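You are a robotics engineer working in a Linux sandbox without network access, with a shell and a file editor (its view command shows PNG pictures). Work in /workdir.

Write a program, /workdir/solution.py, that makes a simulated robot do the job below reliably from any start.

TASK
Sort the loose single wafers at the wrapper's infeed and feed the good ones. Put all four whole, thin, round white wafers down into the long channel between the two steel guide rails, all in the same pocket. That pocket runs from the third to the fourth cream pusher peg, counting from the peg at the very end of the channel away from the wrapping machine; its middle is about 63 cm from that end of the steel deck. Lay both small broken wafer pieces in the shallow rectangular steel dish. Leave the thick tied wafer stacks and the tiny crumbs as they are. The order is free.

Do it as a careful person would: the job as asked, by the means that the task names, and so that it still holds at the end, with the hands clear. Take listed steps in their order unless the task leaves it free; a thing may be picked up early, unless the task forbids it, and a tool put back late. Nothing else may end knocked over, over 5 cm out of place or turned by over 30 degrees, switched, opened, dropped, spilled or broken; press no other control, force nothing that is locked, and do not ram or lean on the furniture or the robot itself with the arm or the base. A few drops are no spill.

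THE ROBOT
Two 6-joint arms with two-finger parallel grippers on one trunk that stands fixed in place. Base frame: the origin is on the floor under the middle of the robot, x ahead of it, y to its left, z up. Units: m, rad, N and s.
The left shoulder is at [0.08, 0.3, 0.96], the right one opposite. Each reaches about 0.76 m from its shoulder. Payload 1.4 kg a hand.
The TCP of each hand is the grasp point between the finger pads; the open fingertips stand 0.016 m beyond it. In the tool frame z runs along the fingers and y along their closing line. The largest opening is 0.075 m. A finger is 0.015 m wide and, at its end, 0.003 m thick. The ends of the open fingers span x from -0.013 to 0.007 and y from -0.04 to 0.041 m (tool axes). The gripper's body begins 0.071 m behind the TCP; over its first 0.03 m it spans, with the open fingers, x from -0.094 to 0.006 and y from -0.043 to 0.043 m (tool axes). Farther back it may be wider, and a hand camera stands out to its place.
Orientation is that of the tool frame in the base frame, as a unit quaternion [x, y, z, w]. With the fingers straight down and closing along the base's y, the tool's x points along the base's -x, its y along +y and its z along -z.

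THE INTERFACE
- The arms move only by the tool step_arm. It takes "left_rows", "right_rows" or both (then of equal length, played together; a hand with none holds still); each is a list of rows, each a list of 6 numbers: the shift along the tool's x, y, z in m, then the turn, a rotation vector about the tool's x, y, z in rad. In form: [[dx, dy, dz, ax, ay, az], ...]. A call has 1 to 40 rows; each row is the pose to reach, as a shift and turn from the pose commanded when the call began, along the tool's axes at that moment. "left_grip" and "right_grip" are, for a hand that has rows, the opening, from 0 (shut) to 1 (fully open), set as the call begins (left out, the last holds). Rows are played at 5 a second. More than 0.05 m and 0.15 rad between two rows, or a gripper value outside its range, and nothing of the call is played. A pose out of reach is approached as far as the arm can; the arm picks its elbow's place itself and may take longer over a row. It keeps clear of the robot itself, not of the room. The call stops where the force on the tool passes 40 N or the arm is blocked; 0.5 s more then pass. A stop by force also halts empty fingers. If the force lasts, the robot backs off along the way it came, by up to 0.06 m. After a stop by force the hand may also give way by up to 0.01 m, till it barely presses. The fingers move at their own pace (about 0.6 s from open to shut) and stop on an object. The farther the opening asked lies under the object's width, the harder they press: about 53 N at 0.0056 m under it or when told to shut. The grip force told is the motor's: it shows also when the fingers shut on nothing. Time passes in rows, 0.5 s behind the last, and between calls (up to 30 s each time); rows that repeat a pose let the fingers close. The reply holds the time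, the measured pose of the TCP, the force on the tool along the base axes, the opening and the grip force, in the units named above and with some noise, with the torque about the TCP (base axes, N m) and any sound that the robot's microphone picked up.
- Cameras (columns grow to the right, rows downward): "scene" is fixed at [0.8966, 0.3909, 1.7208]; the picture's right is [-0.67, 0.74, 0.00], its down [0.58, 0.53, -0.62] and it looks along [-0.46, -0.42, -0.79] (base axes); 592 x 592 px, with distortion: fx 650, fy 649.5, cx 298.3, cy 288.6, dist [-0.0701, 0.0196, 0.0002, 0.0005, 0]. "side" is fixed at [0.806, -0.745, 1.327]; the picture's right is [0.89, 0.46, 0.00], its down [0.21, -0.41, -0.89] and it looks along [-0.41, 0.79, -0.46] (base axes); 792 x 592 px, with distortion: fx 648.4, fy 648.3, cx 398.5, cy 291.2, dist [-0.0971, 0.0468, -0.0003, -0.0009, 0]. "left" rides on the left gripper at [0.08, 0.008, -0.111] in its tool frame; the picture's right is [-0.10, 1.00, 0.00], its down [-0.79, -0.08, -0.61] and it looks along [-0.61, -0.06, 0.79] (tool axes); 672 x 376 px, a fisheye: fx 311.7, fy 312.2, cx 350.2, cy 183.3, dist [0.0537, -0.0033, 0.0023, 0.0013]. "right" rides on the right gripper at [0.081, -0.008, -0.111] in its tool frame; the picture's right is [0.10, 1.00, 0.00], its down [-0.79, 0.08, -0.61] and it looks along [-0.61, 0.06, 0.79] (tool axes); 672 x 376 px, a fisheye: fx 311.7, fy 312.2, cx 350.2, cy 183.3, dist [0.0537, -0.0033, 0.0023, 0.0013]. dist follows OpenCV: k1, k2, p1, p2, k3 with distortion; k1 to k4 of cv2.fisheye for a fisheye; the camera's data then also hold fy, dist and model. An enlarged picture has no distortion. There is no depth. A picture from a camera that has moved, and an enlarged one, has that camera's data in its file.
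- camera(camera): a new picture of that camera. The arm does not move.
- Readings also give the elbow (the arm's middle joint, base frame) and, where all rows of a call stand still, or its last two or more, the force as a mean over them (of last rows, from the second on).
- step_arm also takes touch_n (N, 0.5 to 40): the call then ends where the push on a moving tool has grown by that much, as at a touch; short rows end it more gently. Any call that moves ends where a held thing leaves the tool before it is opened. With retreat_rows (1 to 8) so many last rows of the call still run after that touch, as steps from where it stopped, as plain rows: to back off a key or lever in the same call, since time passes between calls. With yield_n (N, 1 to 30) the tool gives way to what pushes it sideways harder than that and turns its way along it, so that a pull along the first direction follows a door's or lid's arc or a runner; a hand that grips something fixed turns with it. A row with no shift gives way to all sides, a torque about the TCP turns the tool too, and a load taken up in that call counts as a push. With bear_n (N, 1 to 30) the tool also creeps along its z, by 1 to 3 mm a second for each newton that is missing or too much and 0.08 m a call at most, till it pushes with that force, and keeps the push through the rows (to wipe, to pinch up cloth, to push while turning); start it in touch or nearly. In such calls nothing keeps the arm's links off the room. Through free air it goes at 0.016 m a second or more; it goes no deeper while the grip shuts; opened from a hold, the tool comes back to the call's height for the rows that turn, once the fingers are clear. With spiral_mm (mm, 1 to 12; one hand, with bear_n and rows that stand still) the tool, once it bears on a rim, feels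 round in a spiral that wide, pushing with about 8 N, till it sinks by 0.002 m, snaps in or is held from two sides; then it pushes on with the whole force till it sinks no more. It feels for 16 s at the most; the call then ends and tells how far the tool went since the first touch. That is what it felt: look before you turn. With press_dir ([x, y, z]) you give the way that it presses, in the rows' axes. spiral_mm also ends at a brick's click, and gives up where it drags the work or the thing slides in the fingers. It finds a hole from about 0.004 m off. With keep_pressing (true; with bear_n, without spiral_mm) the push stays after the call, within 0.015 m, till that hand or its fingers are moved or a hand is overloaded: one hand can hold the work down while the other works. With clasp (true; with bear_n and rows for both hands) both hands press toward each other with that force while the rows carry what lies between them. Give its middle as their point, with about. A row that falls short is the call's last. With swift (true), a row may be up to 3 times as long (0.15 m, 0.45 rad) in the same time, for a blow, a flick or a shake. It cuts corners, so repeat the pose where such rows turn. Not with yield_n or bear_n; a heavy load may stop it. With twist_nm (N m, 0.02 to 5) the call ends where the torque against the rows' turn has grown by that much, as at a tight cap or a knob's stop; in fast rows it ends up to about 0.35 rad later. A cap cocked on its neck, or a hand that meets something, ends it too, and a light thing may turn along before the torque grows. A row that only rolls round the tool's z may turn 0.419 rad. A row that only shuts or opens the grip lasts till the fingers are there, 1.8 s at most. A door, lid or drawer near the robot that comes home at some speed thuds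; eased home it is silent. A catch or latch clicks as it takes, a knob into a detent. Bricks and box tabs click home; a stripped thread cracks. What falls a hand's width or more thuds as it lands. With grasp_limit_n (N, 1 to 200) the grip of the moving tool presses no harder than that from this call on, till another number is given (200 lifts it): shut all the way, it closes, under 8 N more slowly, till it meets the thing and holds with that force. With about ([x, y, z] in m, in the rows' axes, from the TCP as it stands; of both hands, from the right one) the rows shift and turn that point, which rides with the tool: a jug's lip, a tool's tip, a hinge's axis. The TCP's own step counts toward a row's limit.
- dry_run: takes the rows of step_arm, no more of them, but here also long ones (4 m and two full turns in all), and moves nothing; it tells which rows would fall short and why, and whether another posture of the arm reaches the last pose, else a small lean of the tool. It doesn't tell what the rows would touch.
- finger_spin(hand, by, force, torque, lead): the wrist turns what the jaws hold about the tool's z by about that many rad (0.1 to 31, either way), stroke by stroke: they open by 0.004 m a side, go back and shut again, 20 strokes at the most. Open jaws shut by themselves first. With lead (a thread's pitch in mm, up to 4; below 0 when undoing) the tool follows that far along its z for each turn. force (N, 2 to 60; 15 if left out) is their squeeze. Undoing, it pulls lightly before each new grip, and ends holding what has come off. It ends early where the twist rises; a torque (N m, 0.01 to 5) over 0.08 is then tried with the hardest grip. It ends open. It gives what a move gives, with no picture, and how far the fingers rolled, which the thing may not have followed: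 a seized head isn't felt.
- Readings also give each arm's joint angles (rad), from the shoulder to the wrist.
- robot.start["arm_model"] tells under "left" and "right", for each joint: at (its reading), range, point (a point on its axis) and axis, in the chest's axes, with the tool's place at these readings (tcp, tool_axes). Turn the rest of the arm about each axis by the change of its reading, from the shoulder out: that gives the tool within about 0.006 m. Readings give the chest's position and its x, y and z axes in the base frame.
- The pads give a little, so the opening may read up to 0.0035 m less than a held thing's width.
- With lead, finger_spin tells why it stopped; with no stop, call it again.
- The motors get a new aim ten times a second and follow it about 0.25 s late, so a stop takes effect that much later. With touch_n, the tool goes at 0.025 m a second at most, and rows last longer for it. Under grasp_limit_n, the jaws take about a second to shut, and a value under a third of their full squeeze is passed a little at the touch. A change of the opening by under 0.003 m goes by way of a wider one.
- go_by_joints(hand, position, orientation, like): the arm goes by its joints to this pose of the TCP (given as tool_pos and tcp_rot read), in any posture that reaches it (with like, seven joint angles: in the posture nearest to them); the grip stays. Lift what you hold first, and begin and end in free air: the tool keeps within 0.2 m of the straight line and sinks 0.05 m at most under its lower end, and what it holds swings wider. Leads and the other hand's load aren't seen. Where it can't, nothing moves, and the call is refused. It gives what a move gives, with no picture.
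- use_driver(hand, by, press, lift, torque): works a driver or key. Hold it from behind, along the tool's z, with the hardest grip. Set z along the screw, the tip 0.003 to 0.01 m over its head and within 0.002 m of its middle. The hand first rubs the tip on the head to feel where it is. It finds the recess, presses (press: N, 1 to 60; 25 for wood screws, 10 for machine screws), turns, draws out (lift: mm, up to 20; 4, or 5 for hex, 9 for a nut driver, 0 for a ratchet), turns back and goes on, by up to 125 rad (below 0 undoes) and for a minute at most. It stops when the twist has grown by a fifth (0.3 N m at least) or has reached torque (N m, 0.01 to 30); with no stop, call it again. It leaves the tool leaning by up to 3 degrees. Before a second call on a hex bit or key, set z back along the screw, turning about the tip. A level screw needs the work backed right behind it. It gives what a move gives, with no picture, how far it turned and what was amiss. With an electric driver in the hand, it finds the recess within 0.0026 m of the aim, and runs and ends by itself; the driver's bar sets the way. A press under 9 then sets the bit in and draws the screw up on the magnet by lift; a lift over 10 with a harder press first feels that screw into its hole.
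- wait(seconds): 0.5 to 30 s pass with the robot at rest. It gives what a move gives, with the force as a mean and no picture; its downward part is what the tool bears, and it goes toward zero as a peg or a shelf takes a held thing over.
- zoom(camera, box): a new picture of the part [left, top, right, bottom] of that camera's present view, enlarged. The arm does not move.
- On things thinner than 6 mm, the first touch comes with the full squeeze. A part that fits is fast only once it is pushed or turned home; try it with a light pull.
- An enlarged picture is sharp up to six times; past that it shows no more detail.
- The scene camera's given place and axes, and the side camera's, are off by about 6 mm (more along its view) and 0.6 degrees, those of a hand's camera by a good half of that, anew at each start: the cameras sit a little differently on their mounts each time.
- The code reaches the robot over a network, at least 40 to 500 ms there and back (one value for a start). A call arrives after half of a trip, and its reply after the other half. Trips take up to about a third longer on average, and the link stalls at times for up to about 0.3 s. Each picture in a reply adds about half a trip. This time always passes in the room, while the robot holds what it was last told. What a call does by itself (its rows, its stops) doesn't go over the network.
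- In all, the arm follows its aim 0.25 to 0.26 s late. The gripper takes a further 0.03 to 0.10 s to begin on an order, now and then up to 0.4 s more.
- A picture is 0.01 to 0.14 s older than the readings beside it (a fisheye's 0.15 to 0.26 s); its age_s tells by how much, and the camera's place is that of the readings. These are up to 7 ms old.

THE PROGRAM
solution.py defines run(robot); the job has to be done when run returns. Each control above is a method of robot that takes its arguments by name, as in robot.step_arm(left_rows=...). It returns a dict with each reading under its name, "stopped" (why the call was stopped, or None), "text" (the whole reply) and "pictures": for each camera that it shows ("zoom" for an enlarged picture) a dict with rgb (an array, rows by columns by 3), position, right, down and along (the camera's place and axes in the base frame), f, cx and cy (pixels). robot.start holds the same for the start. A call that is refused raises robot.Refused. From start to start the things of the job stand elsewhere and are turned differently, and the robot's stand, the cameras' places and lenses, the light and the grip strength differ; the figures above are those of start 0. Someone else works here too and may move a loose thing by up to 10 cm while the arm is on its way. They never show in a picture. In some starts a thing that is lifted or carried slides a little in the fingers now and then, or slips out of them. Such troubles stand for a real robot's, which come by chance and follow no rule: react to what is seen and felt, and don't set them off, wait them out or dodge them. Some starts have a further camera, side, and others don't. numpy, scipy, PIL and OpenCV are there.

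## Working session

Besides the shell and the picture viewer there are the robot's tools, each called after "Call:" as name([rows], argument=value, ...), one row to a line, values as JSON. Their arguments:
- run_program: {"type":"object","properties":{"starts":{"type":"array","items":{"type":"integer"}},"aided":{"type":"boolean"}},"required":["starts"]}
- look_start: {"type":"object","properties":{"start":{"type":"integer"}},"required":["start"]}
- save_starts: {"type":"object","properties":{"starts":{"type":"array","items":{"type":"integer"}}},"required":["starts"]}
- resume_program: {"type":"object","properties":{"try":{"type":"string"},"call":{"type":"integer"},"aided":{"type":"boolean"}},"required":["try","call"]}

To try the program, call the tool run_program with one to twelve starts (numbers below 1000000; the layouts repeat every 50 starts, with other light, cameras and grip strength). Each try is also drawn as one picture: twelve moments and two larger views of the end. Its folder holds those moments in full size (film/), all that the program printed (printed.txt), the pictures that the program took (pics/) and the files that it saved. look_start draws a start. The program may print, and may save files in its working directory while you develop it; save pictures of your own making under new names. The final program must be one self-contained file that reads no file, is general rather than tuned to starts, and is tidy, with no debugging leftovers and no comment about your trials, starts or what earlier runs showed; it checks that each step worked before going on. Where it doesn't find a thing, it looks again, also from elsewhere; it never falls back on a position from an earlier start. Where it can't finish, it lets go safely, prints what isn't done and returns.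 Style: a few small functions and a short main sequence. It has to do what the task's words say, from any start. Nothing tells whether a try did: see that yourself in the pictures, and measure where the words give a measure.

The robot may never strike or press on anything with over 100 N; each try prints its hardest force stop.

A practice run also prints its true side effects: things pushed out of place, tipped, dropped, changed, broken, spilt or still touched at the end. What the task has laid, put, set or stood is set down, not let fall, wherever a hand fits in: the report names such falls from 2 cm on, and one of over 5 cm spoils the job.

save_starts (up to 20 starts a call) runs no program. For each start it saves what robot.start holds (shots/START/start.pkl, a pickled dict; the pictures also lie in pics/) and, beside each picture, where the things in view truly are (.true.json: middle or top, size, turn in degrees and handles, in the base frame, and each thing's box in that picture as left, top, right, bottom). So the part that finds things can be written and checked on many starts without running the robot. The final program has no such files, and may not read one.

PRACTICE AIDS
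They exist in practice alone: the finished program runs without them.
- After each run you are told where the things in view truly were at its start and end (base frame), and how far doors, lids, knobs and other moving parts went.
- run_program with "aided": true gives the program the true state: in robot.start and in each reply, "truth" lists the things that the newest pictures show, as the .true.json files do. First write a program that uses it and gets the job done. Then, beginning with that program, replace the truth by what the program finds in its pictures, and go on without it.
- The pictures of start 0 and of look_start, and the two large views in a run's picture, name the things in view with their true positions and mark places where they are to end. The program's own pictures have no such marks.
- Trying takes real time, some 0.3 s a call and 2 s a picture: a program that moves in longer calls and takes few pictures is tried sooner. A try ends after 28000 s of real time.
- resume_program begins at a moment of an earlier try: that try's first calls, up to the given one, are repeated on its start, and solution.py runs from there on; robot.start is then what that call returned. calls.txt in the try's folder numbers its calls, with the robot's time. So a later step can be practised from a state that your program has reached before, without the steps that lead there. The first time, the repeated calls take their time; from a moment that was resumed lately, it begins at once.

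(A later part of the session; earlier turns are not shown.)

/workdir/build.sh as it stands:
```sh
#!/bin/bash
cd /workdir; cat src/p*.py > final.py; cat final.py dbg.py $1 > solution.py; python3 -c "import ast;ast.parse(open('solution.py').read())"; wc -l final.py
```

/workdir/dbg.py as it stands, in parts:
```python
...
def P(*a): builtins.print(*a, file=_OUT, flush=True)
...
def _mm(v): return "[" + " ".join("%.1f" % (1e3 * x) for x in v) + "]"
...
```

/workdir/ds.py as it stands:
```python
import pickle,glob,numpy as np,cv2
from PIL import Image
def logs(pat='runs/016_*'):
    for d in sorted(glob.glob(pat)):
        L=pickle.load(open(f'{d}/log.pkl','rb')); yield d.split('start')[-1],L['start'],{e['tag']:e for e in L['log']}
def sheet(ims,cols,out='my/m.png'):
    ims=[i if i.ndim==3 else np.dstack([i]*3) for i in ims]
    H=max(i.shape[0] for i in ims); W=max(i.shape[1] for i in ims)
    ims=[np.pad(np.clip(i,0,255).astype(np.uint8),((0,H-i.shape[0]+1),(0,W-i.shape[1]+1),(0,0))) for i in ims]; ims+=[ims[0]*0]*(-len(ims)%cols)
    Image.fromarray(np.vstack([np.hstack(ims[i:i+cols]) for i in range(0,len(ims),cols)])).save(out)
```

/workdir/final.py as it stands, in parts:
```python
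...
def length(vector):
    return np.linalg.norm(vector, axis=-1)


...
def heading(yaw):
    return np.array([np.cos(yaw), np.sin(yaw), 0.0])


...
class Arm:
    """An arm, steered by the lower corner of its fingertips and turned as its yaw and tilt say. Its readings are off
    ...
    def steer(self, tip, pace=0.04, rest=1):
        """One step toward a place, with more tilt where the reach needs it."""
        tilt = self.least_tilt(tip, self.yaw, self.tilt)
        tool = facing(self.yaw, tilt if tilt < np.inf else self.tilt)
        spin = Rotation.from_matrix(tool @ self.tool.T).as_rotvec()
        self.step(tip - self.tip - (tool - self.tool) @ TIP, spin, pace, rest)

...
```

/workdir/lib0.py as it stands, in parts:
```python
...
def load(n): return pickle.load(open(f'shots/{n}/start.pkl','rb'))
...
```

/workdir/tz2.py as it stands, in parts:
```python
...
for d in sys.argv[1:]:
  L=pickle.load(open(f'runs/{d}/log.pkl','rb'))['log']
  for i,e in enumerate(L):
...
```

Call:
run_program(starts=[5,11,12,61,19], aided=true)

```text
start 5: the program ran to its end; ended at 654 s after 457 calls; force stops 0; side effects: none; picture: runs/033_start5/film.png
truly, at the start (base frame, m): broken wafer middle [0.518, 0.138, 0.882], turned 88.0 degrees; wafer dish top [0.537, 0.38, 0.883], turned 90.0 degrees; broken wafer middle [0.529, 0.225, 0.882], turned 90.0 degrees; single sago wafer middle [0.537, 0.06, 0.882], turned 90.0 degrees; tail feed pocket top [0.75, 0.027, 0.88], turned 90.0 degrees; single sago wafer middle [0.537, -0.03, 0.882], turned 90.0 degrees; single sago wafer middle [0.537, -0.12, 0.882], turned 90.0 degrees; single sago wafer middle [0.537, -0.21, 0.882], turned 90.0 degrees; steel wafer dish middle [0.537, 0.38, 0.892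], turned 90.0 degrees; chain pusher middle [0.75, -0.295, 0.882], slid to -0.0 (shut -0.104, open 0.004); chain pusher middle [0.75, 0.35, 0.882], slid to -0.0 (shut -0.104, open 0.004); chain carrier middle [0.746, -0.295, 0.794], slid to 0.0 (shut -0.244, open 1.868); chain carrier middle [0.745, 0.253, 0.794], slid to 0.0 (shut -0.793, open 1.32); fanned tied wafer stack middle [0.75, 0.404, 0.916], turned 90.0 degrees; chain carrier middle [0.746, -0.177, 0.794], slid to 0.0 (shut -0.363, open 1.749); chain pusher middle [0.75, 0.135, 0.882], slid to -0.0 (shut -0.104, open 0.004)
truly, at the end (base frame, m): broken wafer middle [0.537, 0.352, 0.886], turned 57.0 degrees; wafer dish top [0.538, 0.379, 0.883], turned 90.0 degrees; broken wafer middle [0.537, 0.418, 0.886], turned 45.0 degrees; single sago wafer middle [0.752, 0.072, 0.882], turned 92.0 degrees; tail feed pocket top [0.75, 0.027, 0.88], turned 90.0 degrees; single sago wafer middle [0.75, 0.078, 0.887], turned 103.0 degrees; single sago wafer middle [0.752, 0.07, 0.891], turned 141.0 degrees; single sago wafer middle [0.746, 0.075, 0.896], turned 102.0 degrees; steel wafer dish middle [0.538, 0.379, 0.892], turned 90.0 degrees; fanned tied wafer stack middle [0.75, 0.404, 0.916], turned 90.0 degrees; chain pusher middle [0.75, 0.35, 0.882], slid to -0.0 (shut -0.104, open 0.004); chain pusher middle [0.75, -0.295, 0.882], slid to -0.0 (shut -0.104, open 0.004); chain pusher middle [0.75, 0.135, 0.882], slid to -0.0 (shut -0.104, open 0.004); chain carrier middle [0.745, 0.253, 0.794], slid to 0.0 (shut -0.793, open 1.32)
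truly, parts that move: chain pusher slides from -104 (shut) to 4 (open) mm: -0 at the start, -0 to -0 on the way, -0 at the end; chain carrier slides from -244 (shut) to 1868 (open) mm: 0 at the start, 0 to 0 on the way, 0 at the end; chain carrier slides from -793 (shut) to 1320 (open) mm: 0 at the start, 0 to 0 on the way, 0 at the end; chain carrier slides from -363 (shut) to 1749 (open) mm: 0 at the start, 0 to 0 on the way, 0 at the end; chain carrier slides from -675 (shut) to 1438 (open) mm: 0 at the start, 0 to 0 on the way, 0 at the end; sliding guide rail slides from 0 (shut) to 30 (open) mm: 0 at the start, 0 to 0 on the way, 0 at the end; chain carrier slides from -578 (shut) to 1534 (open) mm: 0 at the start, 0 to 0 on the way, 0 at the end; chain carrier slides from -460 (shut) to 1653 (open) mm: 0 at the start, 0 to 0 on the way, 0 at the end
A wafer was missed: it is no longer there.
Done: the whole wafers lie in the pocket and the broken pieces in the dish.

start 11: the program ran to its end; ended at 616 s after 398 calls; force stops 1, the hardest at 40 N; side effects: none; picture: runs/033_start11/film.png
truly, at the start (base frame, m): broken wafer middle [0.54, 0.158, 0.882], turned 26.0 degrees; wafer dish top [0.555, 0.394, 0.883], turned 90.0 degrees; broken wafer middle [0.549, 0.238, 0.882], turned -10.0 degrees; single sago wafer middle [0.555, 0.074, 0.882], turned 90.0 degrees; tail feed pocket top [0.75, 0.027, 0.88], turned 90.0 degrees; single sago wafer middle [0.555, -0.016, 0.882], turned 90.0 degrees; single sago wafer middle [0.555, -0.106, 0.882], turned 90.0 degrees; single sago wafer middle [0.533, -0.229, 0.882], turned 146.0 degrees; steel wafer dish middle [0.555, 0.394, 0.892], turned 90.0 degrees; chain pusher middle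 [0.75, -0.295, 0.882], slid to -0.0 (shut -0.104, open 0.004); chain pusher middle [0.75, 0.35, 0.882], slid to -0.0 (shut -0.104, open 0.004); fanned tied wafer stack middle [0.75, 0.404, 0.916], turned 90.0 degrees; chain pusher middle [0.75, 0.135, 0.882], slid to -0.0 (shut -0.104, open 0.004); chain pusher middle [0.75, -0.509, 0.873], slid to -0.0 (shut -0.095, open 0.013); chain pusher middle [0.75, -0.08, 0.882], slid to -0.0 (shut -0.104, open 0.004); medium tied wafer stack middle [0.55, 0.7, 0.917], turned 90.0 degrees
truly, at the end (base frame, m): broken wafer middle [0.557, 0.361, 0.886], turned 42.0 degrees; wafer dish top [0.555, 0.394, 0.883], turned 90.0 degrees; broken wafer middle [0.547, 0.428, 0.886], turned 50.0 degrees; single sago wafer middle [0.752, 0.068, 0.882], turned 95.0 degrees; tail feed pocket top [0.75, 0.027, 0.88], turned 90.0 degrees; single sago wafer middle [0.753, 0.064, 0.887], turned 99.0 degrees; single sago wafer middle [0.748, 0.068, 0.891], turned 104.0 degrees; single sago wafer middle [0.747, 0.07, 0.896], turned 170.0 degrees; steel wafer dish middle [0.555, 0.394, 0.892], turned 90.0 degrees; chain pusher middle [0.75, -0.295, 0.882], slid to -0.0 (shut -0.104, open 0.004); fanned tied wafer stack middle [0.75, 0.404, 0.916], turned 90.0 degrees; chain pusher middle [0.75, 0.35, 0.882], slid to -0.0 (shut -0.104, open 0.004); chain pusher middle [0.75, 0.135, 0.882], slid to -0.0 (shut -0.104, open 0.004)
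truly, parts that move: chain pusher slides from -104 (shut) to 4 (open) mm: -0 at the start, -0 to -0 on the way, -0 at the end; chain pusher slides from -95 (shut) to 13 (open) mm: -0 at the start, -0 to -0 on the way, -0 at the end; sliding guide rail slides from 0 (shut) to 30 (open) mm: 0 at the start, 0 to 0 on the way, 0 at the end; chain carrier slides from -675 (shut) to 1438 (open) mm: 0 at the start, 0 to 0 on the way, 0 at the end; chain carrier slides from -460 (shut) to 1653 (open) mm: 0 at the start, 0 to 0 on the way, 0 at the end
Done: the whole wafers lie in the pocket and the broken pieces in the dish.

start 12: the program ran to its end; ended at 824 s after 553 calls; force stops 2, the hardest at 40 N; side effects: single sago wafer was let fall 4 cm into its place; picture: runs/033_start12/film.png
truly, at the start (base frame, m): broken wafer middle [0.553, 0.062, 0.882], turned 90.0 degrees; wafer dish top [0.555, 0.298, 0.883], turned 90.0 degrees; broken wafer middle [0.558, 0.149, 0.882], turned -178.0 degrees; single sago wafer middle [0.555, -0.022, 0.882], turned 90.0 degrees; tail feed pocket top [0.75, -0.073, 0.88], turned 90.0 degrees; single sago wafer middle [0.555, -0.112, 0.882], turned 90.0 degrees; single sago wafer middle [0.555, -0.202, 0.882], turned 90.0 degrees; single sago wafer middle [0.541, -0.312, 0.882], turned -132.0 degrees; steel wafer dish middle [0.555, 0.298, 0.892], turned 90.0 degrees; medium tied wafer stack middle [0.55, 0.6, 0.917], turned 90.0 degrees; fanned tied wafer stack middle [0.75, 0.304, 0.916], turned 90.0 degrees; chain pusher middle [0.75, 0.25, 0.882], slid to -0.0 (shut -0.104, open 0.004); chain carrier middle [0.746, -0.277, 0.794], slid to 0.0 (shut -0.363, open 1.749); chain pusher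 middle [0.75, -0.395, 0.882], slid to -0.0 (shut -0.104, open 0.004); chain carrier middle [0.746, -0.395, 0.794], slid to 0.0 (shut -0.244, open 1.868); chain pusher middle [0.75, -0.18, 0.882], slid to -0.0 (shut -0.104, open 0.004)
truly, at the end (base frame, m): broken wafer middle [0.554, 0.263, 0.886], turned 65.0 degrees; wafer dish top [0.555, 0.299, 0.883], turned 90.0 degrees; broken wafer middle [0.527, 0.331, 0.886], turned -116.0 degrees; single sago wafer middle [0.751, -0.134, 0.887], turned 81.0 degrees; tail feed pocket top [0.75, -0.073, 0.88], turned 90.0 degrees; single sago wafer middle [1.172, -0.395, 0.66], turned -143.0 degrees; single sago wafer middle [0.751, -0.121, 0.882], turned 98.0 degrees; single sago wafer middle [0.546, -0.331, 0.882], turned -136.0 degrees; steel wafer dish middle [0.555, 0.299, 0.892], turned 90.0 degrees; medium tied wafer stack middle [0.55, 0.6, 0.917], turned 90.0 degrees; fanned tied wafer stack middle [0.75, 0.304, 0.916], turned 90.0 degrees; chain pusher middle [0.75, -0.395, 0.882], slid to -0.0 (shut -0.104, open 0.004); chain pusher middle [0.75, -0.181, 0.882], slid to -0.0 (shut -0.104, open 0.004); chain pusher middle [0.75, 0.25, 0.882], slid to -0.0 (shut -0.104, open 0.004); chain carrier middle [0.746, -0.277, 0.794], slid to 0.0 (shut -0.363, open 1.749); chain pusher middle [0.75, 0.465, 0.882], slid to -0.0 (shut -0.104, open 0.004)
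truly, parts that move: chain pusher slides from -104 (shut) to 4 (open) mm: -0 at the start, -0 to -0 on the way, -0 at the end; chain carrier slides from -363 (shut) to 1749 (open) mm: 0 at the start, 0 to 0 on the way, 0 at the end; chain carrier slides from -244 (shut) to 1868 (open) mm: 0 at the start, 0 to 0 on the way, 0 at the end; sliding guide rail slides from 0 (shut) to 30 (open) mm: 0 at the start, 0 to 0 on the way, 0 at the end; chain carrier slides from -148 (shut) to 1965 (open) mm: 0 at the start, 0 to 0 on the way, 0 at the end
A wafer was missed: it is no longer there.
A wafer was missed: it is no longer there.
A wafer was missed: it left the fingers.
A wafer was missed: it is no longer there.
A wafer was missed: the fingertips did not find the deck.
A wafer was missed: the fingers did not get it.
A wafer was missed: the fingers did not get it.
A wafer was missed: the fingers did not get it.
A wafer was missed: it is no longer there.
A wafer was missed: it is no longer there.
A wafer was missed: the fingers did not get it.
A wafer was missed: it is no longer there.
A wafer was missed: it is no longer there.
A wafer was missed: it is no longer there.
Not done: 1 of the whole wafers may not lie in the pocket.

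start 61: the program ran to its end; ended at 515 s after 345 calls; force stops 0; side effects: single sago wafer was let fall 3 cm into its place; picture: runs/033_start61/film.png
truly, at the start (base frame, m): broken wafer middle [0.54, 0.158, 0.882], turned 26.0 degrees; wafer dish top [0.555, 0.394, 0.883], turned 90.0 degrees; broken wafer middle [0.549, 0.238, 0.882], turned -10.0 degrees; single sago wafer middle [0.555, 0.074, 0.882], turned 90.0 degrees; tail feed pocket top [0.75, 0.027, 0.88], turned 90.0 degrees; single sago wafer middle [0.555, -0.016, 0.882], turned 90.0 degrees; single sago wafer middle [0.555, -0.106, 0.882], turned 90.0 degrees; single sago wafer middle [0.533, -0.229, 0.882], turned 146.0 degrees; steel wafer dish middle [0.555, 0.394, 0.892], turned 90.0 degrees; chain pusher middle [0.75, -0.295, 0.882], slid to -0.0 (shut -0.104, open 0.004); chain pusher middle [0.75, 0.35, 0.882], slid to -0.0 (shut -0.104, open 0.004); chain carrier middle [0.746, -0.295, 0.794], slid to 0.0 (shut -0.244, open 1.868); chain carrier middle [0.745, 0.253, 0.794], slid to 0.0 (shut -0.793, open 1.32); fanned tied wafer stack middle [0.75, 0.404, 0.916], turned 90.0 degrees; chain carrier middle [0.746, -0.392, 0.794], slid to 0.0 (shut -0.148, open 1.965); chain pusher middle [0.75, 0.253, 0.782], slid to -0.0 (shut -0.004, open 0.104)
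truly, at the end (base frame, m): broken wafer middle [0.552, 0.361, 0.886], turned 47.0 degrees; wafer dish top [0.555, 0.395, 0.883], turned 90.0 degrees; broken wafer middle [0.547, 0.428, 0.886], turned 50.0 degrees; single sago wafer middle [0.751, 0.065, 0.882], turned 96.0 degrees; tail feed pocket top [0.75, 0.027, 0.88], turned 90.0 degrees; single sago wafer middle [0.751, 0.065, 0.887], turned 96.0 degrees; single sago wafer middle [0.747, 0.063, 0.891], turned 114.0 degrees; single sago wafer middle [0.751, 0.067, 0.896], turned 167.0 degrees; steel wafer dish middle [0.555, 0.395, 0.892], turned 90.0 degrees; chain pusher middle [0.75, -0.295, 0.882], slid to -0.0 (shut -0.104, open 0.004); fanned tied wafer stack middle [0.75, 0.404, 0.916], turned 90.0 degrees; chain pusher middle [0.75, 0.35, 0.882], slid to -0.0 (shut -0.104, open 0.004); chain pusher middle [0.75, 0.135, 0.882], slid to -0.0 (shut -0.104, open 0.004); chain carrier middle [0.746, -0.295, 0.794], slid to 0.0 (shut -0.244, open 1.868)
truly, parts that move: chain pusher slides from -104 (shut) to 4 (open) mm: -0 at the start, -0 to -0 on the way, -0 at the end; chain carrier slides from -244 (shut) to 1868 (open) mm: 0 at the start, 0 to 0 on the way, 0 at the end; chain carrier slides from -793 (shut) to 1320 (open) mm: 0 at the start, 0 to 0 on the way, 0 at the end; chain carrier slides from -148 (shut) to 1965 (open) mm: 0 at the start, 0 to 0 on the way, 0 at the end; chain pusher slides from -4 (shut) to 104 (open) mm: -0 at the start, -0 to -0 on the way, -0 at the end; chain carrier slides from -675 (shut) to 1438 (open) mm: 0 at the start, 0 to 0 on the way, 0 at the end; chain carrier slides from -1008 (shut) to 1104 (open) mm: 0 at the start, 0 to 0 on the way, 0 at the end;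 chain carrier slides from -363 (shut) to 1749 (open) mm: 0 at the start, 0 to 0 on the way, 0 at the end
Done: the whole wafers lie in the pocket and the broken pieces in the dish.

start 19: the program ran to its end; ended at 700 s after 491 calls; force stops 0; side effects: none; picture: runs/033_start19/film.png
truly, at the start (base frame, m): broken wafer middle [0.458, 0.048, 0.882], turned -103.0 degrees; wafer dish top [0.441, 0.304, 0.883], turned -87.0 degrees; broken wafer middle [0.453, 0.131, 0.882], turned 161.0 degrees; single sago wafer middle [0.455, -0.057, 0.882], turned 90.0 degrees; tail feed pocket top [0.65, -0.073, 0.88], turned 90.0 degrees; single sago wafer middle [0.455, -0.147, 0.882], turned 90.0 degrees; single sago wafer middle [0.455, -0.237, 0.882], turned 90.0 degrees; single sago wafer middle [0.455, -0.327, 0.882], turned 90.0 degrees; steel wafer dish middle [0.441, 0.304, 0.892], turned -87.0 degrees; medium tied wafer stack middle [0.45, 0.6, 0.917], turned 90.0 degrees; fanned tied wafer stack middle [0.65, 0.304, 0.916], turned 90.0 degrees; chain pusher middle [0.65, 0.25, 0.882], slid to -0.0 (shut -0.104, open 0.004); chain carrier middle [0.646, -0.277, 0.794], slid to 0.0 (shut -0.363, open 1.749); chain pusher middle [0.65, -0.395, 0.882], slid to -0.0 (shut -0.104, open 0.004); chain pusher middle [0.65, -0.18, 0.882], slid to -0.0 (shut -0.104, open 0.004); chain carrier middle [0.646, -0.395, 0.794], slid to 0.0 (shut -0.244, open 1.868)
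truly, at the end (base frame, m): broken wafer middle [0.452, 0.254, 0.886], turned -118.0 degrees; wafer dish top [0.443, 0.31, 0.883], turned -87.0 degrees; broken wafer middle [0.437, 0.331, 0.886], turned -143.0 degrees; single sago wafer middle [0.653, -0.077, 0.882], turned 73.0 degrees; tail feed pocket top [0.65, -0.073, 0.88], turned 90.0 degrees; single sago wafer middle [0.649, -0.074, 0.887], turned 80.0 degrees; single sago wafer middle [0.653, -0.073, 0.891], turned 80.0 degrees; single sago wafer middle [0.647, -0.077, 0.896], turned 91.0 degrees; steel wafer dish middle [0.443, 0.31, 0.892], turned -87.0 degrees; medium tied wafer stack middle [0.45, 0.6, 0.917], turned 90.0 degrees; fanned tied wafer stack middle [0.65, 0.304, 0.916], turned 90.0 degrees; chain pusher middle [0.65, 0.25, 0.882], slid to -0.0 (shut -0.104, open 0.004); chain pusher middle [0.65, -0.395, 0.882], slid to -0.0 (shut -0.104, open 0.004); chain pusher middle [0.65, -0.18, 0.882], slid to -0.0 (shut -0.104, open 0.004); chain pusher middle [0.65, 0.465, 0.882], slid to -0.0 (shut -0.104, open 0.004); long tied wafer stack middle [0.65, 0.517, 0.916], turned 90.0 degrees
truly, parts that move: chain pusher slides from -104 (shut) to 4 (open) mm: -0 at the start, -0 to -0 on the way, -0 at the end; chain carrier slides from -363 (shut) to 1749 (open) mm: 0 at the start, 0 to 0 on the way, 0 at the end; chain carrier slides from -244 (shut) to 1868 (open) mm: 0 at the start, 0 to 0 on the way, 0 at the end; chain carrier slides from -793 (shut) to 1320 (open) mm: 0 at the start, 0 to 0 on the way, 0 at the end; sliding guide rail slides from 0 (shut) to 30 (open) mm: 0 at the start, 0 to 0 on the way, 0 at the end; chain carrier slides from -675 (shut) to 1438 (open) mm: 0 at the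 start, 0 to 0 on the way, 0 at the end; chain carrier slides from -578 (shut) to 1534 (open) mm: 0 at the start, 0 to 0 on the way, 0 at the end; chain carrier slides from -460 (shut) to 1653 (open) mm: 0 at the start, 0 to 0 on the way, 0 at the end
A piece was missed: the fingers did not get it.
A piece was missed: the fingers did not get it.
Done: the whole wafers lie in the pocket and the broken pieces in the dish.
```

```bash
cd /workdir && python3 sm.py 033; grep -n "POCKET" runs/033_*/out.txt | cut -c1-200; grep -n "left the fingers" -B26 -A6 runs/033_start12/out.txt | cut -c1-190
```

```text
033_start11 397 L30.8 L31.4 f749.8 s747.6 y3 p-1.5 left [-8.0 45.0 30.6] [-9. 63.] L72.3 D(-4,41,30 t32) F.00 L72.6 D(-1,39,31 t34) F.00 L72.4 L72.6 D(-4,41,30 t32) F.95 L72.8 <319 move<set_down in row 3 (right hand): the force on the tool passed its limi> L72.0 D(-8,41,31 t32) F.97 F.97 <397 Done>
033_start12 552 L27.7 L31.5 f754.1 s754.4 y-3 p-5.2 right [-8.0 -45.0 32.1] [12. 64.] L72.1 D(-24,-60,49 t2) <133 move<lay_wafer in row 6 (right hand): the arm was blocked; the commanded po> <134 move<lay_wafer in row 2 (right hand): the force on the tool passed its limi> F.55 <173 wafer: it is no longer there.> <189 wafer: it is no longer there.> L72.1 <226 move<lay_wafer in row 8 (right hand): the held thing left the tool; the com> <226 wafer: it left the fingers.> <230 move in row 7 (right hand): the arm was blocked; the commanded po> F.94 <238 wafer: it is no longer there.> <248 wafer: the fingertips did not find the deck.> L72.7 D(-25,-59,49 t5) <296 move<lay_wafer in row 7 (right hand): the arm was blocked; the commanded po> <297 move<lay_wafer in row 3 (right hand): the force on the tool passed its limi> F.77 <330 wafer: the fingers did not get it.> <358 wafer: the fingers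 did not get it.> <426 wafer: the fingers did not get it.> <438 wafer: it is no longer there.> <448 wafer: it is no longer there.> <516 wafer: the fingers did not get it.> <527 wafer: it is no longer there.> <537 wafer: it is no longer there.> <549 wafer: it is no longer there.> F.77 <552 Not done: 1 of the whole wafers may not lie in the pocket.>
033_start19 490 <86 piece: the fingers did not get it.> <148 grip<hold in row 4 (left hand): the held thing left the tool; the comm> <148 piece: the fingers did not get it.> L31.0 <207 grip<withdraw DISH[1.0 4.0 0.0]> L31.0 <274 grip<withdraw DISH[1.0 2.0 0.0]> f655.0 s653.9 y-3 p-3.9 right [-8.0 0.0 21.2] [ 0. 55.] L72.6 D(-7,-6,25 t31) F.95 L72.1 D(-5,-5,25 t31) F.92 L72.0 D(0,-3,30 t31) F.93 L72.9 D(-3,-4,29 t25) F.90 F.90 <490 Done>
033_start5 456 L30.9 L31.4 f753.7 s751.5 y1 p-1.8 left [-8.0 45.0 32.1] [-12.  64.] L72.4 D(-6,47,33 t35) F.97 L72.8 D(-8,48,32 t38) F.95 L72.0 <276 wafer: it is no longer there.> L72.7 L72.0 D(-4,45,35 t31) F.00 L72.9 D(-7,47,34 t33) F.83 F.83 <456 Done>
033_start61 344 L31.1 L31.5 f752.5 s746.1 y1 p-0.8 left [-8.0 45.0 29.7] [-6. 63.] L72.7 D(-1,38,31 t31) F.98 L72.0 D(0,39,35 t33) F.96 L72.1 L72.2 D(2,38,34 t31) F.96 L73.0 L72.3 D(0,40,34 t31) F.92 F.90 <344 Done>
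runs/033_start11/out.txt:8:POCKET [747.6 29.6 880.0] wafers [551.4 -12.3] [551.9 77.7] [551.5 -102.5] [529.1 -225.7] err [0.0 0.0 -3.1] [ 2.6  4.5 -0.5]
runs/033_start12/out.txt:8:POCKET [754.4 -75.6 880.0] wafers [557.0 -26.6] [557.1 -116.4] err [0.0 -0.0 13.9] [-2.3 -5.9  2.4]
runs/033_start19/out.txt:12:POCKET [653.9 -76.0 880.0] wafers [456.4 -60.6] [456.2 -239.8] err [0.0 -0.0 10.0] [-0.2 -4.2  0.5]
runs/033_start5/out.txt:8:POCKET [751.5 28.0 880.0] wafers [536.8 -27.5] [536.5 -207.6] [537.5 62.2] [536.5 -117.6] err [0.0 0.0 -2.2] [1.5 3.5 1.6]
runs/033_start61/out.txt:8:POCKET [746.1 27.6 880.0] wafers [550.5 -13.4] [550.4 -103.6] [551.4 76.5] [527.7 -226.9] err [0.0 0.0 -2.2] [ 2.2  4.5 -0.5]
198-205 r glide<pick by[0 0 5] [537.3 -206.2 877.8] y6 t34 r0.0 w75.2 F[-5 -2 0] s[17.7 4.2 4.2] t0  
199-206 r glide<pick by[4 0 1] [537.6 -206.1 878.0] y6 t33 r-0.0 w75.2 F[-10 -3 0] s[17.4 4.1 4.0] t0  
200-207 r glide<pick by[4 0 0] [539.8 -206.2 878.2] y5 t33 r-0.1 w75.2 F[-6 -2 1] s[15.2 4.2 3.8] t0  
201-208 r glide<pick by[4 0 0] [547.3 -205.3 879.1] y5 t35 r0.0 w75.2 F[-2 -1 1] s[7.7 3.3 2.9] t0  
202-209 r glide<pick by[4 0 -1] [549.7 -204.9 878.1] y5 t34 r-0.1 w75.2 F[-5 -1 1] s[6.3 3.9 3.9] t0  
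203-210 r glide<pick by[3 -1 0] [553.1 -205.7 878.8] y5 t34 r0.0 w75.2 F[-4 0 1] s[2.9 4.7 3.2] t0  
204-211 r feel<glide by[0 0 0] [553.3 -205.9 877.8] y5 t34 r0.0 w75.1 F[-1 0 4] s[2.7 4.9 4.2] t0  
205-AIM [0.8 -0.5 0.0]
206-NOTE pinch s[2.7 4.9 4.2] t0 tip [553.3 -205.9 877.8] w75.1
207-WIDTH 74.0
208-214 r grip<hold by[0 0 0] [556.6 -204.7 877.3] y5 t35 r0.3 w72.1 F[-4 -1 2] s[3.4 5.7 4.7] t0  
209-215 r move<pick by[0 0 20] [553.7 -205.3 885.2] y5 t33 r0.0 w72.1 F[-4 -1 0] s[4.3 5.3 3.8] t2  
210-216 r move<pick by[3 1 12] [556.1 -205.6 893.1] y5 t33 r-0.3 w72.1 F[0 0 1] s[3.9 4.6 3.9] t2  
211-NOTE lift s[3.9 4.6 3.9] t2 tip [556.1 -205.6 893.1] w72.1
212-217 r move<lay_wafer by[30 77 4] [588.5 -121.3 918.9] y12 t36 r-0.0 w72.1 F[2 0 3] s[3.5 -2.7 -3.9] t3  
213-218 r move<lay_wafer by[-4 1 -14] [582.9 -122.1 900.0] y12 t33 r-0.2 w72.1 F[-2 -1 1] s[3.1 -2.9 -6.0] t3  
214-219 r move<lay_wafer by[-7 0 51] [576.3 -122.5 933.3] y12 t61 r-0.3 w72.1 F[-4 -3 -3] s[-2.3 -3.5 8.7] t27  
215-220 r move<lay_wafer by[7 2 21] [586.6 -119.1 960.9] y12 t65 r0.3 w72.1 F[0 0 -2] s[-4.6 -2.9 9.1] t31  
216-NOTE held s[-4.6 -2.9 9.1] t31 tip [586.6 -119.1 960.9] w72.1
217-221 r move<lay_wafer by[169 -2 -7] [756.0 -117.6 953.3] y12 t69 r0.1 w72.1 F[9 4 0]   
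218-NOTE over s[422.0 -322.0 -220.0] t180 s[15.0 -45.0 148.0] t42 tip [756.0 -117.6 953.3] w72.1
219-222 r move<lay_wafer by[1 -3 -21] [760.7 -118.9 946.1] y12 t70 r-0.0 w72.1 F[11 3 2]   
220-223 r move<lay_wafer by[-3 -2 -14] [759.0 -120.3 950.8] y12 t70 r0.0 w72.1 F[-3 0 2] s[-21.0 -8.7 7.2] t36  
221-224 r move<lay_wafer by[-1 0 -18] [760.8 -121.4 925.4] y12 t68 r-0.1 w72.1 F[11 3 1] s[-21.8 -8.6 20.6] t36  
222-225 r move<lay_wafer by[-4 1 7] [761.4 -120.8 946.8] y12 t71 r0.0 w72.1 F[-12 -3 -2] s[-27.4 -12.2 0.2] t51  
223-226 r move<lay_wafer by[-14 0 -25] [751.2 -122.6 923.4] y11 t66 r0.4 w65.1 F[7 2 2] s[-0.2 1.6 -41.4] t0 STOP stopped in row 8 (right hand): the held thing left the tool; the commanded p
224:PRINT A wafer was missed: it left the fingers.
225-227 r grip<withdraw by[0 0 0] [753.3 -123.1 923.5] y11 t66 r0.5 w75.0 F[4 1 0] s[-2.3 2.1 -41.5] t0  
226-228 r move<withdraw by[-1 0 31] [746.8 -124.0 938.9] y12 t66 r-0.0 w75.0 F[-8 -3 -2] s[4.2 3.0 -56.9] t0  
227-229 r move<withdraw by[6 1 16] [753.0 -122.8 957.5] y12 t69 r-0.2 w75.0 F[-9 -3 -2]   
228-230 r move by[-169 0 1] [582.5 -123.7 973.0] y13 t68 r0.2 w75.0 F[-8 -3 -2]  STOP stopped in row 7 (right hand): the arm was blocked; the commanded pose is now the measured one 
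229-231 r move by[1 1 -15] [580.2 -123.5 950.4] y12 t63 r-0.4 w75.0 F[-7 -3 -2]   
230-FLAT 0.94
```

```bash
cd /workdir && awk '/PLAN/{p=1} p' runs/033_start12/out.txt | sed -n '14,82p' | cut -c1-210 | sed 's/move<lay_wafer/lay/; s/stopped in //' | grep -v "glide<pick"; grep -n "^31[89] \|^320 " runs/033_start11/out.txt | cut -c1-220
```

```text
109 r feel<glide by[0 0 0] [556.1 -115.0 876.7] y10 t34 r0.4 w75.0 F[0 1 6] s[-0.1 6.0 5.3] t0  
AIM [0.3 -0.8 0.0]
NOTE pinch s[-0.1 6.0 5.3] t0 tip [556.1 -115.0 876.7] w75.0
WIDTH 74.0
112 r grip<hold by[0 0 0] [560.3 -115.8 876.9] y10 t35 r-0.0 w72.1 F[-4 -1 3] s[-0.3 5.8 6.1] t1  
113 r move<pick by[0 0 20] [558.4 -118.0 882.4] y10 t33 r-0.4 w72.1 F[-9 -3 -3] s[-0.4 5.0 3.6] t2  
114 r move<pick by[1 2 14] [559.8 -117.8 887.2] y10 t33 r-0.3 w72.1 F[1 0 -1] s[-0.8 5.8 3.8] t2  
NOTE lift s[-0.8 5.8 3.8] t2 tip [559.8 -117.8 887.2] w72.1
115 r lay by[25 -8 8] [587.3 -116.7 921.0] y12 t36 r0.7 w72.1 F[-1 -1 0] s[-1.3 -0.3 -4.0] t3  
116 r lay by[-3 -4 -16] [582.7 -121.9 903.9] y12 t34 r-0.2 w72.1 F[-4 -1 0] s[-0.7 -1.1 -4.9] t3  
117 r lay by[-7 -1 47] [576.8 -126.1 930.7] y12 t61 r-0.3 w72.1 F[-3 -1 -3] s[-4.8 -4.9 7.3] t27  
118 r lay by[7 5 24] [587.1 -121.2 961.0] y12 t65 r-0.1 w72.1 F[0 -1 -3] s[-6.1 -4.8 8.0] t31  
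NOTE held s[-6.1 -4.8 8.0] t31 tip [587.1 -121.2 961.0] w72.1
119 r lay by[169 0 -7] [756.2 -116.4 954.4] y12 t68 r0.3 w72.1 F[7 2 0]   
NOTE over s[14.0 -43.0 149.0] t42 tip [756.2 -116.4 954.4] w72.1
120 r lay by[1 -4 -22] [763.3 -116.9 961.4] y12 t72 r0.0 w72.1 F[6 2 2] s[-11.3 -5.1 55.6] t44  
121 r lay by[-5 -3 -28] [760.0 -122.4 942.3] y12 t69 r-0.1 w72.1 F[8 2 4] s[-24.0 -9.6 5.7] t35  
122 r lay by[-3 2 -10] [760.2 -121.0 940.4] y12 t70 r-0.1 w72.1 F[-8 -2 1] s[-23.2 -11.0 6.6] t32  
123 r lay by[-3 0 -8] [763.2 -119.6 937.4] y12 t70 r0.1 w72.1 F[11 3 3] s[-24.2 -11.4 5.6] t26  
124 r lay by[-16 -1 -16] [747.4 -121.7 925.4] y12 t65 r0.3 w72.1 F[-10 -3 2] s[-23.4 -13.3 3.6] t3  
125 r lay by[-1 1 -5] [749.4 -120.9 925.3] y12 t65 r0.3 w72.1 F[10 2 5] s[-23.4 -13.1 3.7] t2  
126 r lay by[-3 0 -5] [744.1 -121.6 924.2] y12 t65 r0.2 w72.1 F[-12 -4 2] s[-20.1 -12.4 4.8] t2  
127 r lay by[2 1 -4] [744.7 -121.0 923.9] y12 t65 r0.3 w72.1 F[-3 -1 4] s[-19.7 -12.0 4.1] t2  
128 r feel<lay_wafer by[0 0 0] [745.2 -120.7 923.8] y12 t65 r0.3 w72.1 F[-10 -4 4] s[-19.2 -12.3 5.2] t2  
NOTE down s[-24.0 -60.0 49.0] t2 tip [745.2 -120.7 923.8] w72.1
129 r grip<withdraw by[0 0 0] [742.8 -121.3 919.8] y12 t64 r0.2 w74.7 F[-14 -4 4]   ['heard: thud']
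130 r move<withdraw by[0 0 35] [721.2 -126.2 871.3] y12 t55 r-1.1 w74.8 F[11 3 -3]   
131 r move<withdraw by[19 4 82] [743.0 -120.0 985.0] y12 t70 r0.0 w74.8 F[-10 -4 -4]   
132 r move<withdraw by[1 -1 -29] [744.3 -119.1 954.5] y12 t66 r-0.1 w74.8 F[9 3 1]   
133 r lay by[-160 -1 1] [583.5 -123.1 976.4] y12 t68 r0.6 w74.8 F[-7 -2 -2]  STOP row 6 (right hand): the arm was blocked; the commanded pose is now the measured one 
134 r lay by[1 3 -21] [582.3 -122.9 978.6] y12 t68 r0.8 w74.8 F[-5 -2 -4]  STOP row 2 (right hand): the force on the tool passed its limit at 40 N (the readings are from after the stop); t
135 r lay by[3 3 -23] [579.5 -123.8 953.1] y12 t63 r-0.1 w74.8 F[-8 -3 -2]   
NOTE away s[422.0 -322.0 -220.0] t180 tip [579.5 -123.8 953.1] w74.8
FLAT 0.55
137 r move<nudge by[99 3 2] [689.9 -115.2 980.4] y12 t67 r0.3 w74.8 F[3 2 3]   
138 r move<nudge by[-10 -5 -25] [676.2 -121.6 946.2] y12 t63 r0.1 w74.8 F[3 1 2]   
139 r grip<nudge by[0 0 0] [676.2 -121.5 945.9] y12 t63 r0.1 w20.0 F[-1 0 0]   
140 r move<nudge by[3 1 -6] [678.5 -120.3 942.8] y12 t64 r0.1 w20.0 F[1 1 1]   
141 r feel<nudge by[0 0 0] [679.7 -120.0 920.5] y12 t64 r0.1 w20.0 F[0 -1 2]   
142 r feel<nudge by[0 0 0] [682.3 -119.0 919.9] y12 t66 r0.3 w20.0 F[-2 -1 4]   
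143 r glide<nudge by[0 0 5] [682.0 -118.5 920.1] y12 t64 r0.1 w20.0 F[-8 -3 0]   
144 r glide<nudge by[0 0 2] [681.9 -118.6 920.3] y12 t64 r0.2 w20.0 F[-6 -2 0]   
145 r glide<nudge by[0 0 2] [681.2 -118.7 921.0] y12 t63 r-0.2 w20.0 F[-6 -2 -1]   
146 r glide<nudge by[4 0 1] [683.4 -119.3 921.8] y12 t64 r-0.1 w20.0 F[-2 -1 2]   
147 r glide<nudge by[4 0 0] [684.9 -119.3 920.9] y12 t64 r-0.2 w20.0 F[-8 -2 1]   
148 r glide<nudge by[4 0 1] [689.7 -119.3 920.6] y12 t64 r0.0 w20.0 F[-8 -1 1]   
149 r glide<nudge by[4 0 1] [694.2 -119.0 920.5] y12 t64 r0.1 w20.0 F[-7 -2 1]   
150 r glide<nudge by[4 0 1] [698.3 -120.4 920.8] y12 t64 r0.0 w20.0 F[-8 -2 1]   
151 r glide<nudge by[4 0 1] [702.5 -120.1 920.9] y12 t64 r-0.1 w20.0 F[-7 -1 0]   
152 r glide<nudge by[4 0 1] [707.0 -119.9 921.0] y12 t64 r-0.1 w20.0 F[-11 -2 -1]   
153 r glide<nudge by[4 0 1] [710.4 -121.5 921.3] y12 t64 r-0.1 w20.0 F[-7 -3 0]   
154 r glide<nudge by[4 0 0] [713.9 -120.9 921.1] y12 t64 r0.0 w20.0 F[-7 -1 0]   
155 r glide<nudge by[4 0 1] [718.3 -120.2 921.6] y12 t64 r0.0 w20.0 F[-5 -2 0]   
156 r glide<nudge by[4 0 0] [721.3 -120.8 921.4] y12 t64 r-0.2 w20.0 F[-14 -4 -1]   
157 r glide<nudge by[4 0 0] [725.6 -121.0 920.4] y12 t64 r0.1 w20.0 F[-6 0 0]   
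158 r feel<glide by[0 0 0] [730.9 -120.1 917.2] y12 t66 r0.2 w20.0 F[3 2 4]   
159 r grip<withdraw by[0 0 0] [731.7 -121.7 917.3] y12 t66 r0.1 w30.0 F[-4 -1 2]   
160 r move<withdraw by[0 0 38] [727.7 -122.0 924.0] y12 t61 r-0.1 w30.0 F[14 4 1]   
161 r move<withdraw by[3 0 30] [729.8 -121.4 948.4] y12 t63 r0.1 w30.0 F[2 1 -2]   
162 r grip<withdraw by[0 0 0] [730.7 -121.0 953.4] y12 t64 r0.1 w75.2 F[3 1 0]   
163 r move<nudge by[-152 0 2] [579.3 -123.3 970.3] y12 t66 r0.0 w75.2 F[-7 -4 -2]   
164 r move<nudge by[0 3 -15] [575.3 -123.2 944.2] y12 t62 r-0.4 w75.2 F[-6 -4 -3]   
165 r move<nudge by[3 2 10] [579.4 -121.6 950.3] y12 t63 r0.0 w75.2 F[-4 -2 -2]   
166 r move<hover by[-48 -80 -8] [528.4 -203.1 940.7] y5 t27 r0.2 w75.2 F[-1 0 0]   
167 r move<hover by[-6 -6 -12] [523.3 -209.2 932.6] y5 t25 r0.1 w75.2 F[-1 1 1]   
169 LOOK r hover<pick_wafer err[-1.9 1.0 9.7] [-0.6 -6.2  2. ] mount[7.2 -0.9 -4.2] seen [542.4 -316.6] [556.6 -206.1] [557.2 -26.0] (3.3s)
317:318 r move<set_down by[3 248 2] [537.1 20.8 918.9] y17 t28 r0.5 w72.8 F[0 -1 2] s[-8.1 -19.8 -33.9] t3  
318:319 r move<set_down by[-4 -1 -14] [532.1 17.2 887.9] y17 t25 r-0.4 w72.8 F[3 2 1] s[5.9 -10.2 -2.9] t2 STOP stopped in row 3 (right hand): the force on the tool passed its limit at 40 N (the readings are from after t
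319:320 r move<set_down by[0 3 17] [530.8 17.5 897.9] y17 t26 r-0.5 w72.8 F[10 6 2] s[6.2 -10.5 -4.9] t2  
```

```bash
cd /workdir && python3 - <<'E'
from ds import *
ims=[]
for d in ('033_start12','033_start11','033_start5'):
    L=pickle.load(open(f'runs/{d}/log.pkl','rb'))['log']
    E=[e for e in L if e['cam']=='scene'][::2][:4]
    for e in E:
        im=cv2.resize(e['pic']['rgb'],None,fx=330/e['pic']['rgb'].shape[1],fy=330/e['pic']['rgb'].shape[1],interpolation=cv2.INTER_AREA).copy(); cv2.putText(im,d[-2:]+' '+e['tag']+str(e['pic']['rgb'].shape),(3,14),0,0.5,(255,255,0),1); ims.append(im)
sheet(ims,4)
E
```

```text
(no output)
```

View /workdir/my/m.png

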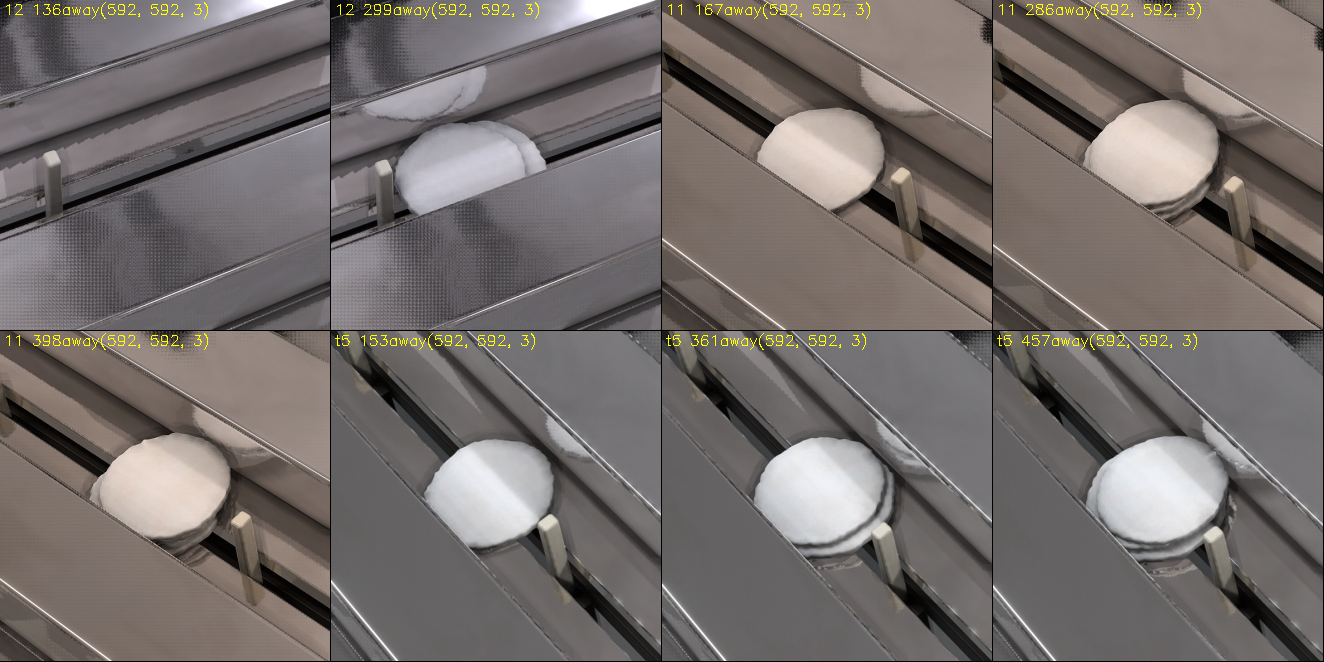

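```bash
cd /workdir
sed -n '117,121p;129,131p' runs/033_start12/calls.txt | cut -c1-200; cat > e14.py <<'E'
def _run(robot):
    arm = Arm(robot, "right"); arm.error = np.array([0, 0, 0.018, *np.radians([-2.0, -5.2, 2.2])]); arm.yaw, arm.tilt = np.radians(12), np.radians(65)
    P(robot.start.get("text", "")[:900])
    def show():
        r = _S["last"]; P("   q", r["right_joint angles"], "el", r["right_elbow"], "span %.1f" % (1e3 * span(arm)))
    def span(self):
        joint = self.read_tcp - self.read_tool @ [0.0438, 0, 0.1665] - self.shoulder; raw = self.read_tool
        link = np.arctan2(raw[2, 2], raw[:, 2] @ heading(np.arctan2(joint[1], joint[0])))
        return np.hypot(length(joint[:2]) - 0.02 - 0.074 * np.cos(link), joint[2] - 0.074 * np.sin(link))
    global _truth
    _truth = lambda T, near=None, rel=0: " ".join(_mm(np.array(t["centre"]) - near) + " t%s" % t.get("tilt") for t in T or [] if t["name"] == "single sago wafer" and t["centre"][2] > 0.9)
    arm.reaches = lambda tip, tool: True
    for x in (0.62, 0.66, 0.69, 0.71, 0.72, 0.73, 0.735, 0.74, 0.745, 0.75, 0.755, 0.76, 0.75, 0.74, 0.72, 0.69):
        arm.steer(np.array([x, -0.12, 0.975]), 0.01, 3); show()
E
./build.sh e14.py
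```

```text
117 204.6 s step_arm
118 206.0 s step_arm
119 208.4 s step_arm
120 210.0 s step_arm
121 211.6 s step_arm
129 224.7 s step_arm
130 226.5 s step_arm
131 229.3 s step_arm
889 final.py
```

Call:
resume_program(try="033_start12", call=118, aided=true)

```text
start 12: the program ran to its end; ended at 229 s after 16 calls; force stops 0; side effects: wafer is still touched; picture: runs/034_start12/film.png
truly, at the start (base frame, m): broken wafer middle [0.553, 0.062, 0.882], turned 90.0 degrees; wafer dish top [0.555, 0.298, 0.883], turned 90.0 degrees; broken wafer middle [0.558, 0.149, 0.882], turned -178.0 degrees; single sago wafer middle [0.555, -0.022, 0.882], turned 90.0 degrees; tail feed pocket top [0.75, -0.073, 0.88], turned 90.0 degrees; single sago wafer middle [0.555, -0.112, 0.882], turned 90.0 degrees; single sago wafer middle [0.555, -0.202, 0.882], turned 90.0 degrees; single sago wafer middle [0.541, -0.312, 0.882], turned -132.0 degrees; steel wafer dish middle [0.555, 0.298, 0.892], turned 90.0 degrees; medium tied wafer stack middle [0.55, 0.6, 0.917], turned 90.0 degrees; fanned tied wafer stack middle [0.75, 0.304, 0.916], turned 90.0 degrees; chain pusher middle [0.75, 0.25, 0.882], slid to -0.0 (shut -0.104, open 0.004); chain carrier middle [0.746, -0.277, 0.794], slid to 0.0 (shut -0.363, open 1.749); chain pusher middle [0.75, -0.395, 0.882], slid to -0.0 (shut -0.104, open 0.004); chain carrier middle [0.746, -0.395, 0.794], slid to 0.0 (shut -0.244, open 1.868); chain pusher middle [0.75, -0.18, 0.882], slid to -0.0 (shut -0.104, open 0.004)
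truly, at the end (base frame, m): broken wafer middle [0.552, 0.263, 0.886], turned 59.0 degrees; wafer dish top [0.555, 0.298, 0.883], turned 90.0 degrees; broken wafer middle [0.526, 0.33, 0.886], turned -116.0 degrees; single sago wafer middle [0.555, -0.022, 0.882], turned 90.0 degrees; tail feed pocket top [0.75, -0.073, 0.88], turned 90.0 degrees; single sago wafer middle [0.647, -0.14, 0.929], turned 90.0 degrees; single sago wafer middle [0.555, -0.202, 0.882], turned 90.0 degrees; single sago wafer middle [0.541, -0.312, 0.882], turned -132.0 degrees; chain pusher middle [0.75, -0.18, 0.882], slid to -0.0 (shut -0.104, open 0.004); chain pusher middle [0.75, 0.035, 0.882], slid to -0.0 (shut -0.104, open 0.004); chain carrier middle [0.746, -0.277, 0.794], slid to 0.0 (shut -0.363, open 1.749); steel wafer dish middle [0.555, 0.298, 0.892], turned 90.0 degrees; chain pusher middle [0.75, -0.395, 0.882], slid to -0.0 (shut -0.104, open 0.004); chain carrier middle [0.746, -0.395, 0.794], slid to 0.0 (shut -0.244, open 1.868); long tied wafer stack middle [0.95, -0.12, 0.917], turned 102.0 degrees; long tied wafer stack middle [0.94, -0.29, 0.917], turned 84.0 degrees
truly, parts that move: chain pusher slides from -104 (shut) to 4 (open) mm: -0 at the start, -0 to -0 on the way, -0 at the end; chain carrier slides from -363 (shut) to 1749 (open) mm: 0 at the start, 0 to 0 on the way, 0 at the end; chain carrier slides from -244 (shut) to 1868 (open) mm: 0 at the start, 0 to 0 on the way, 0 at the end; sliding guide rail slides from 0 (shut) to 30 (open) mm: 0 at the start, 0 to 0 on the way, 0 at the end
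```

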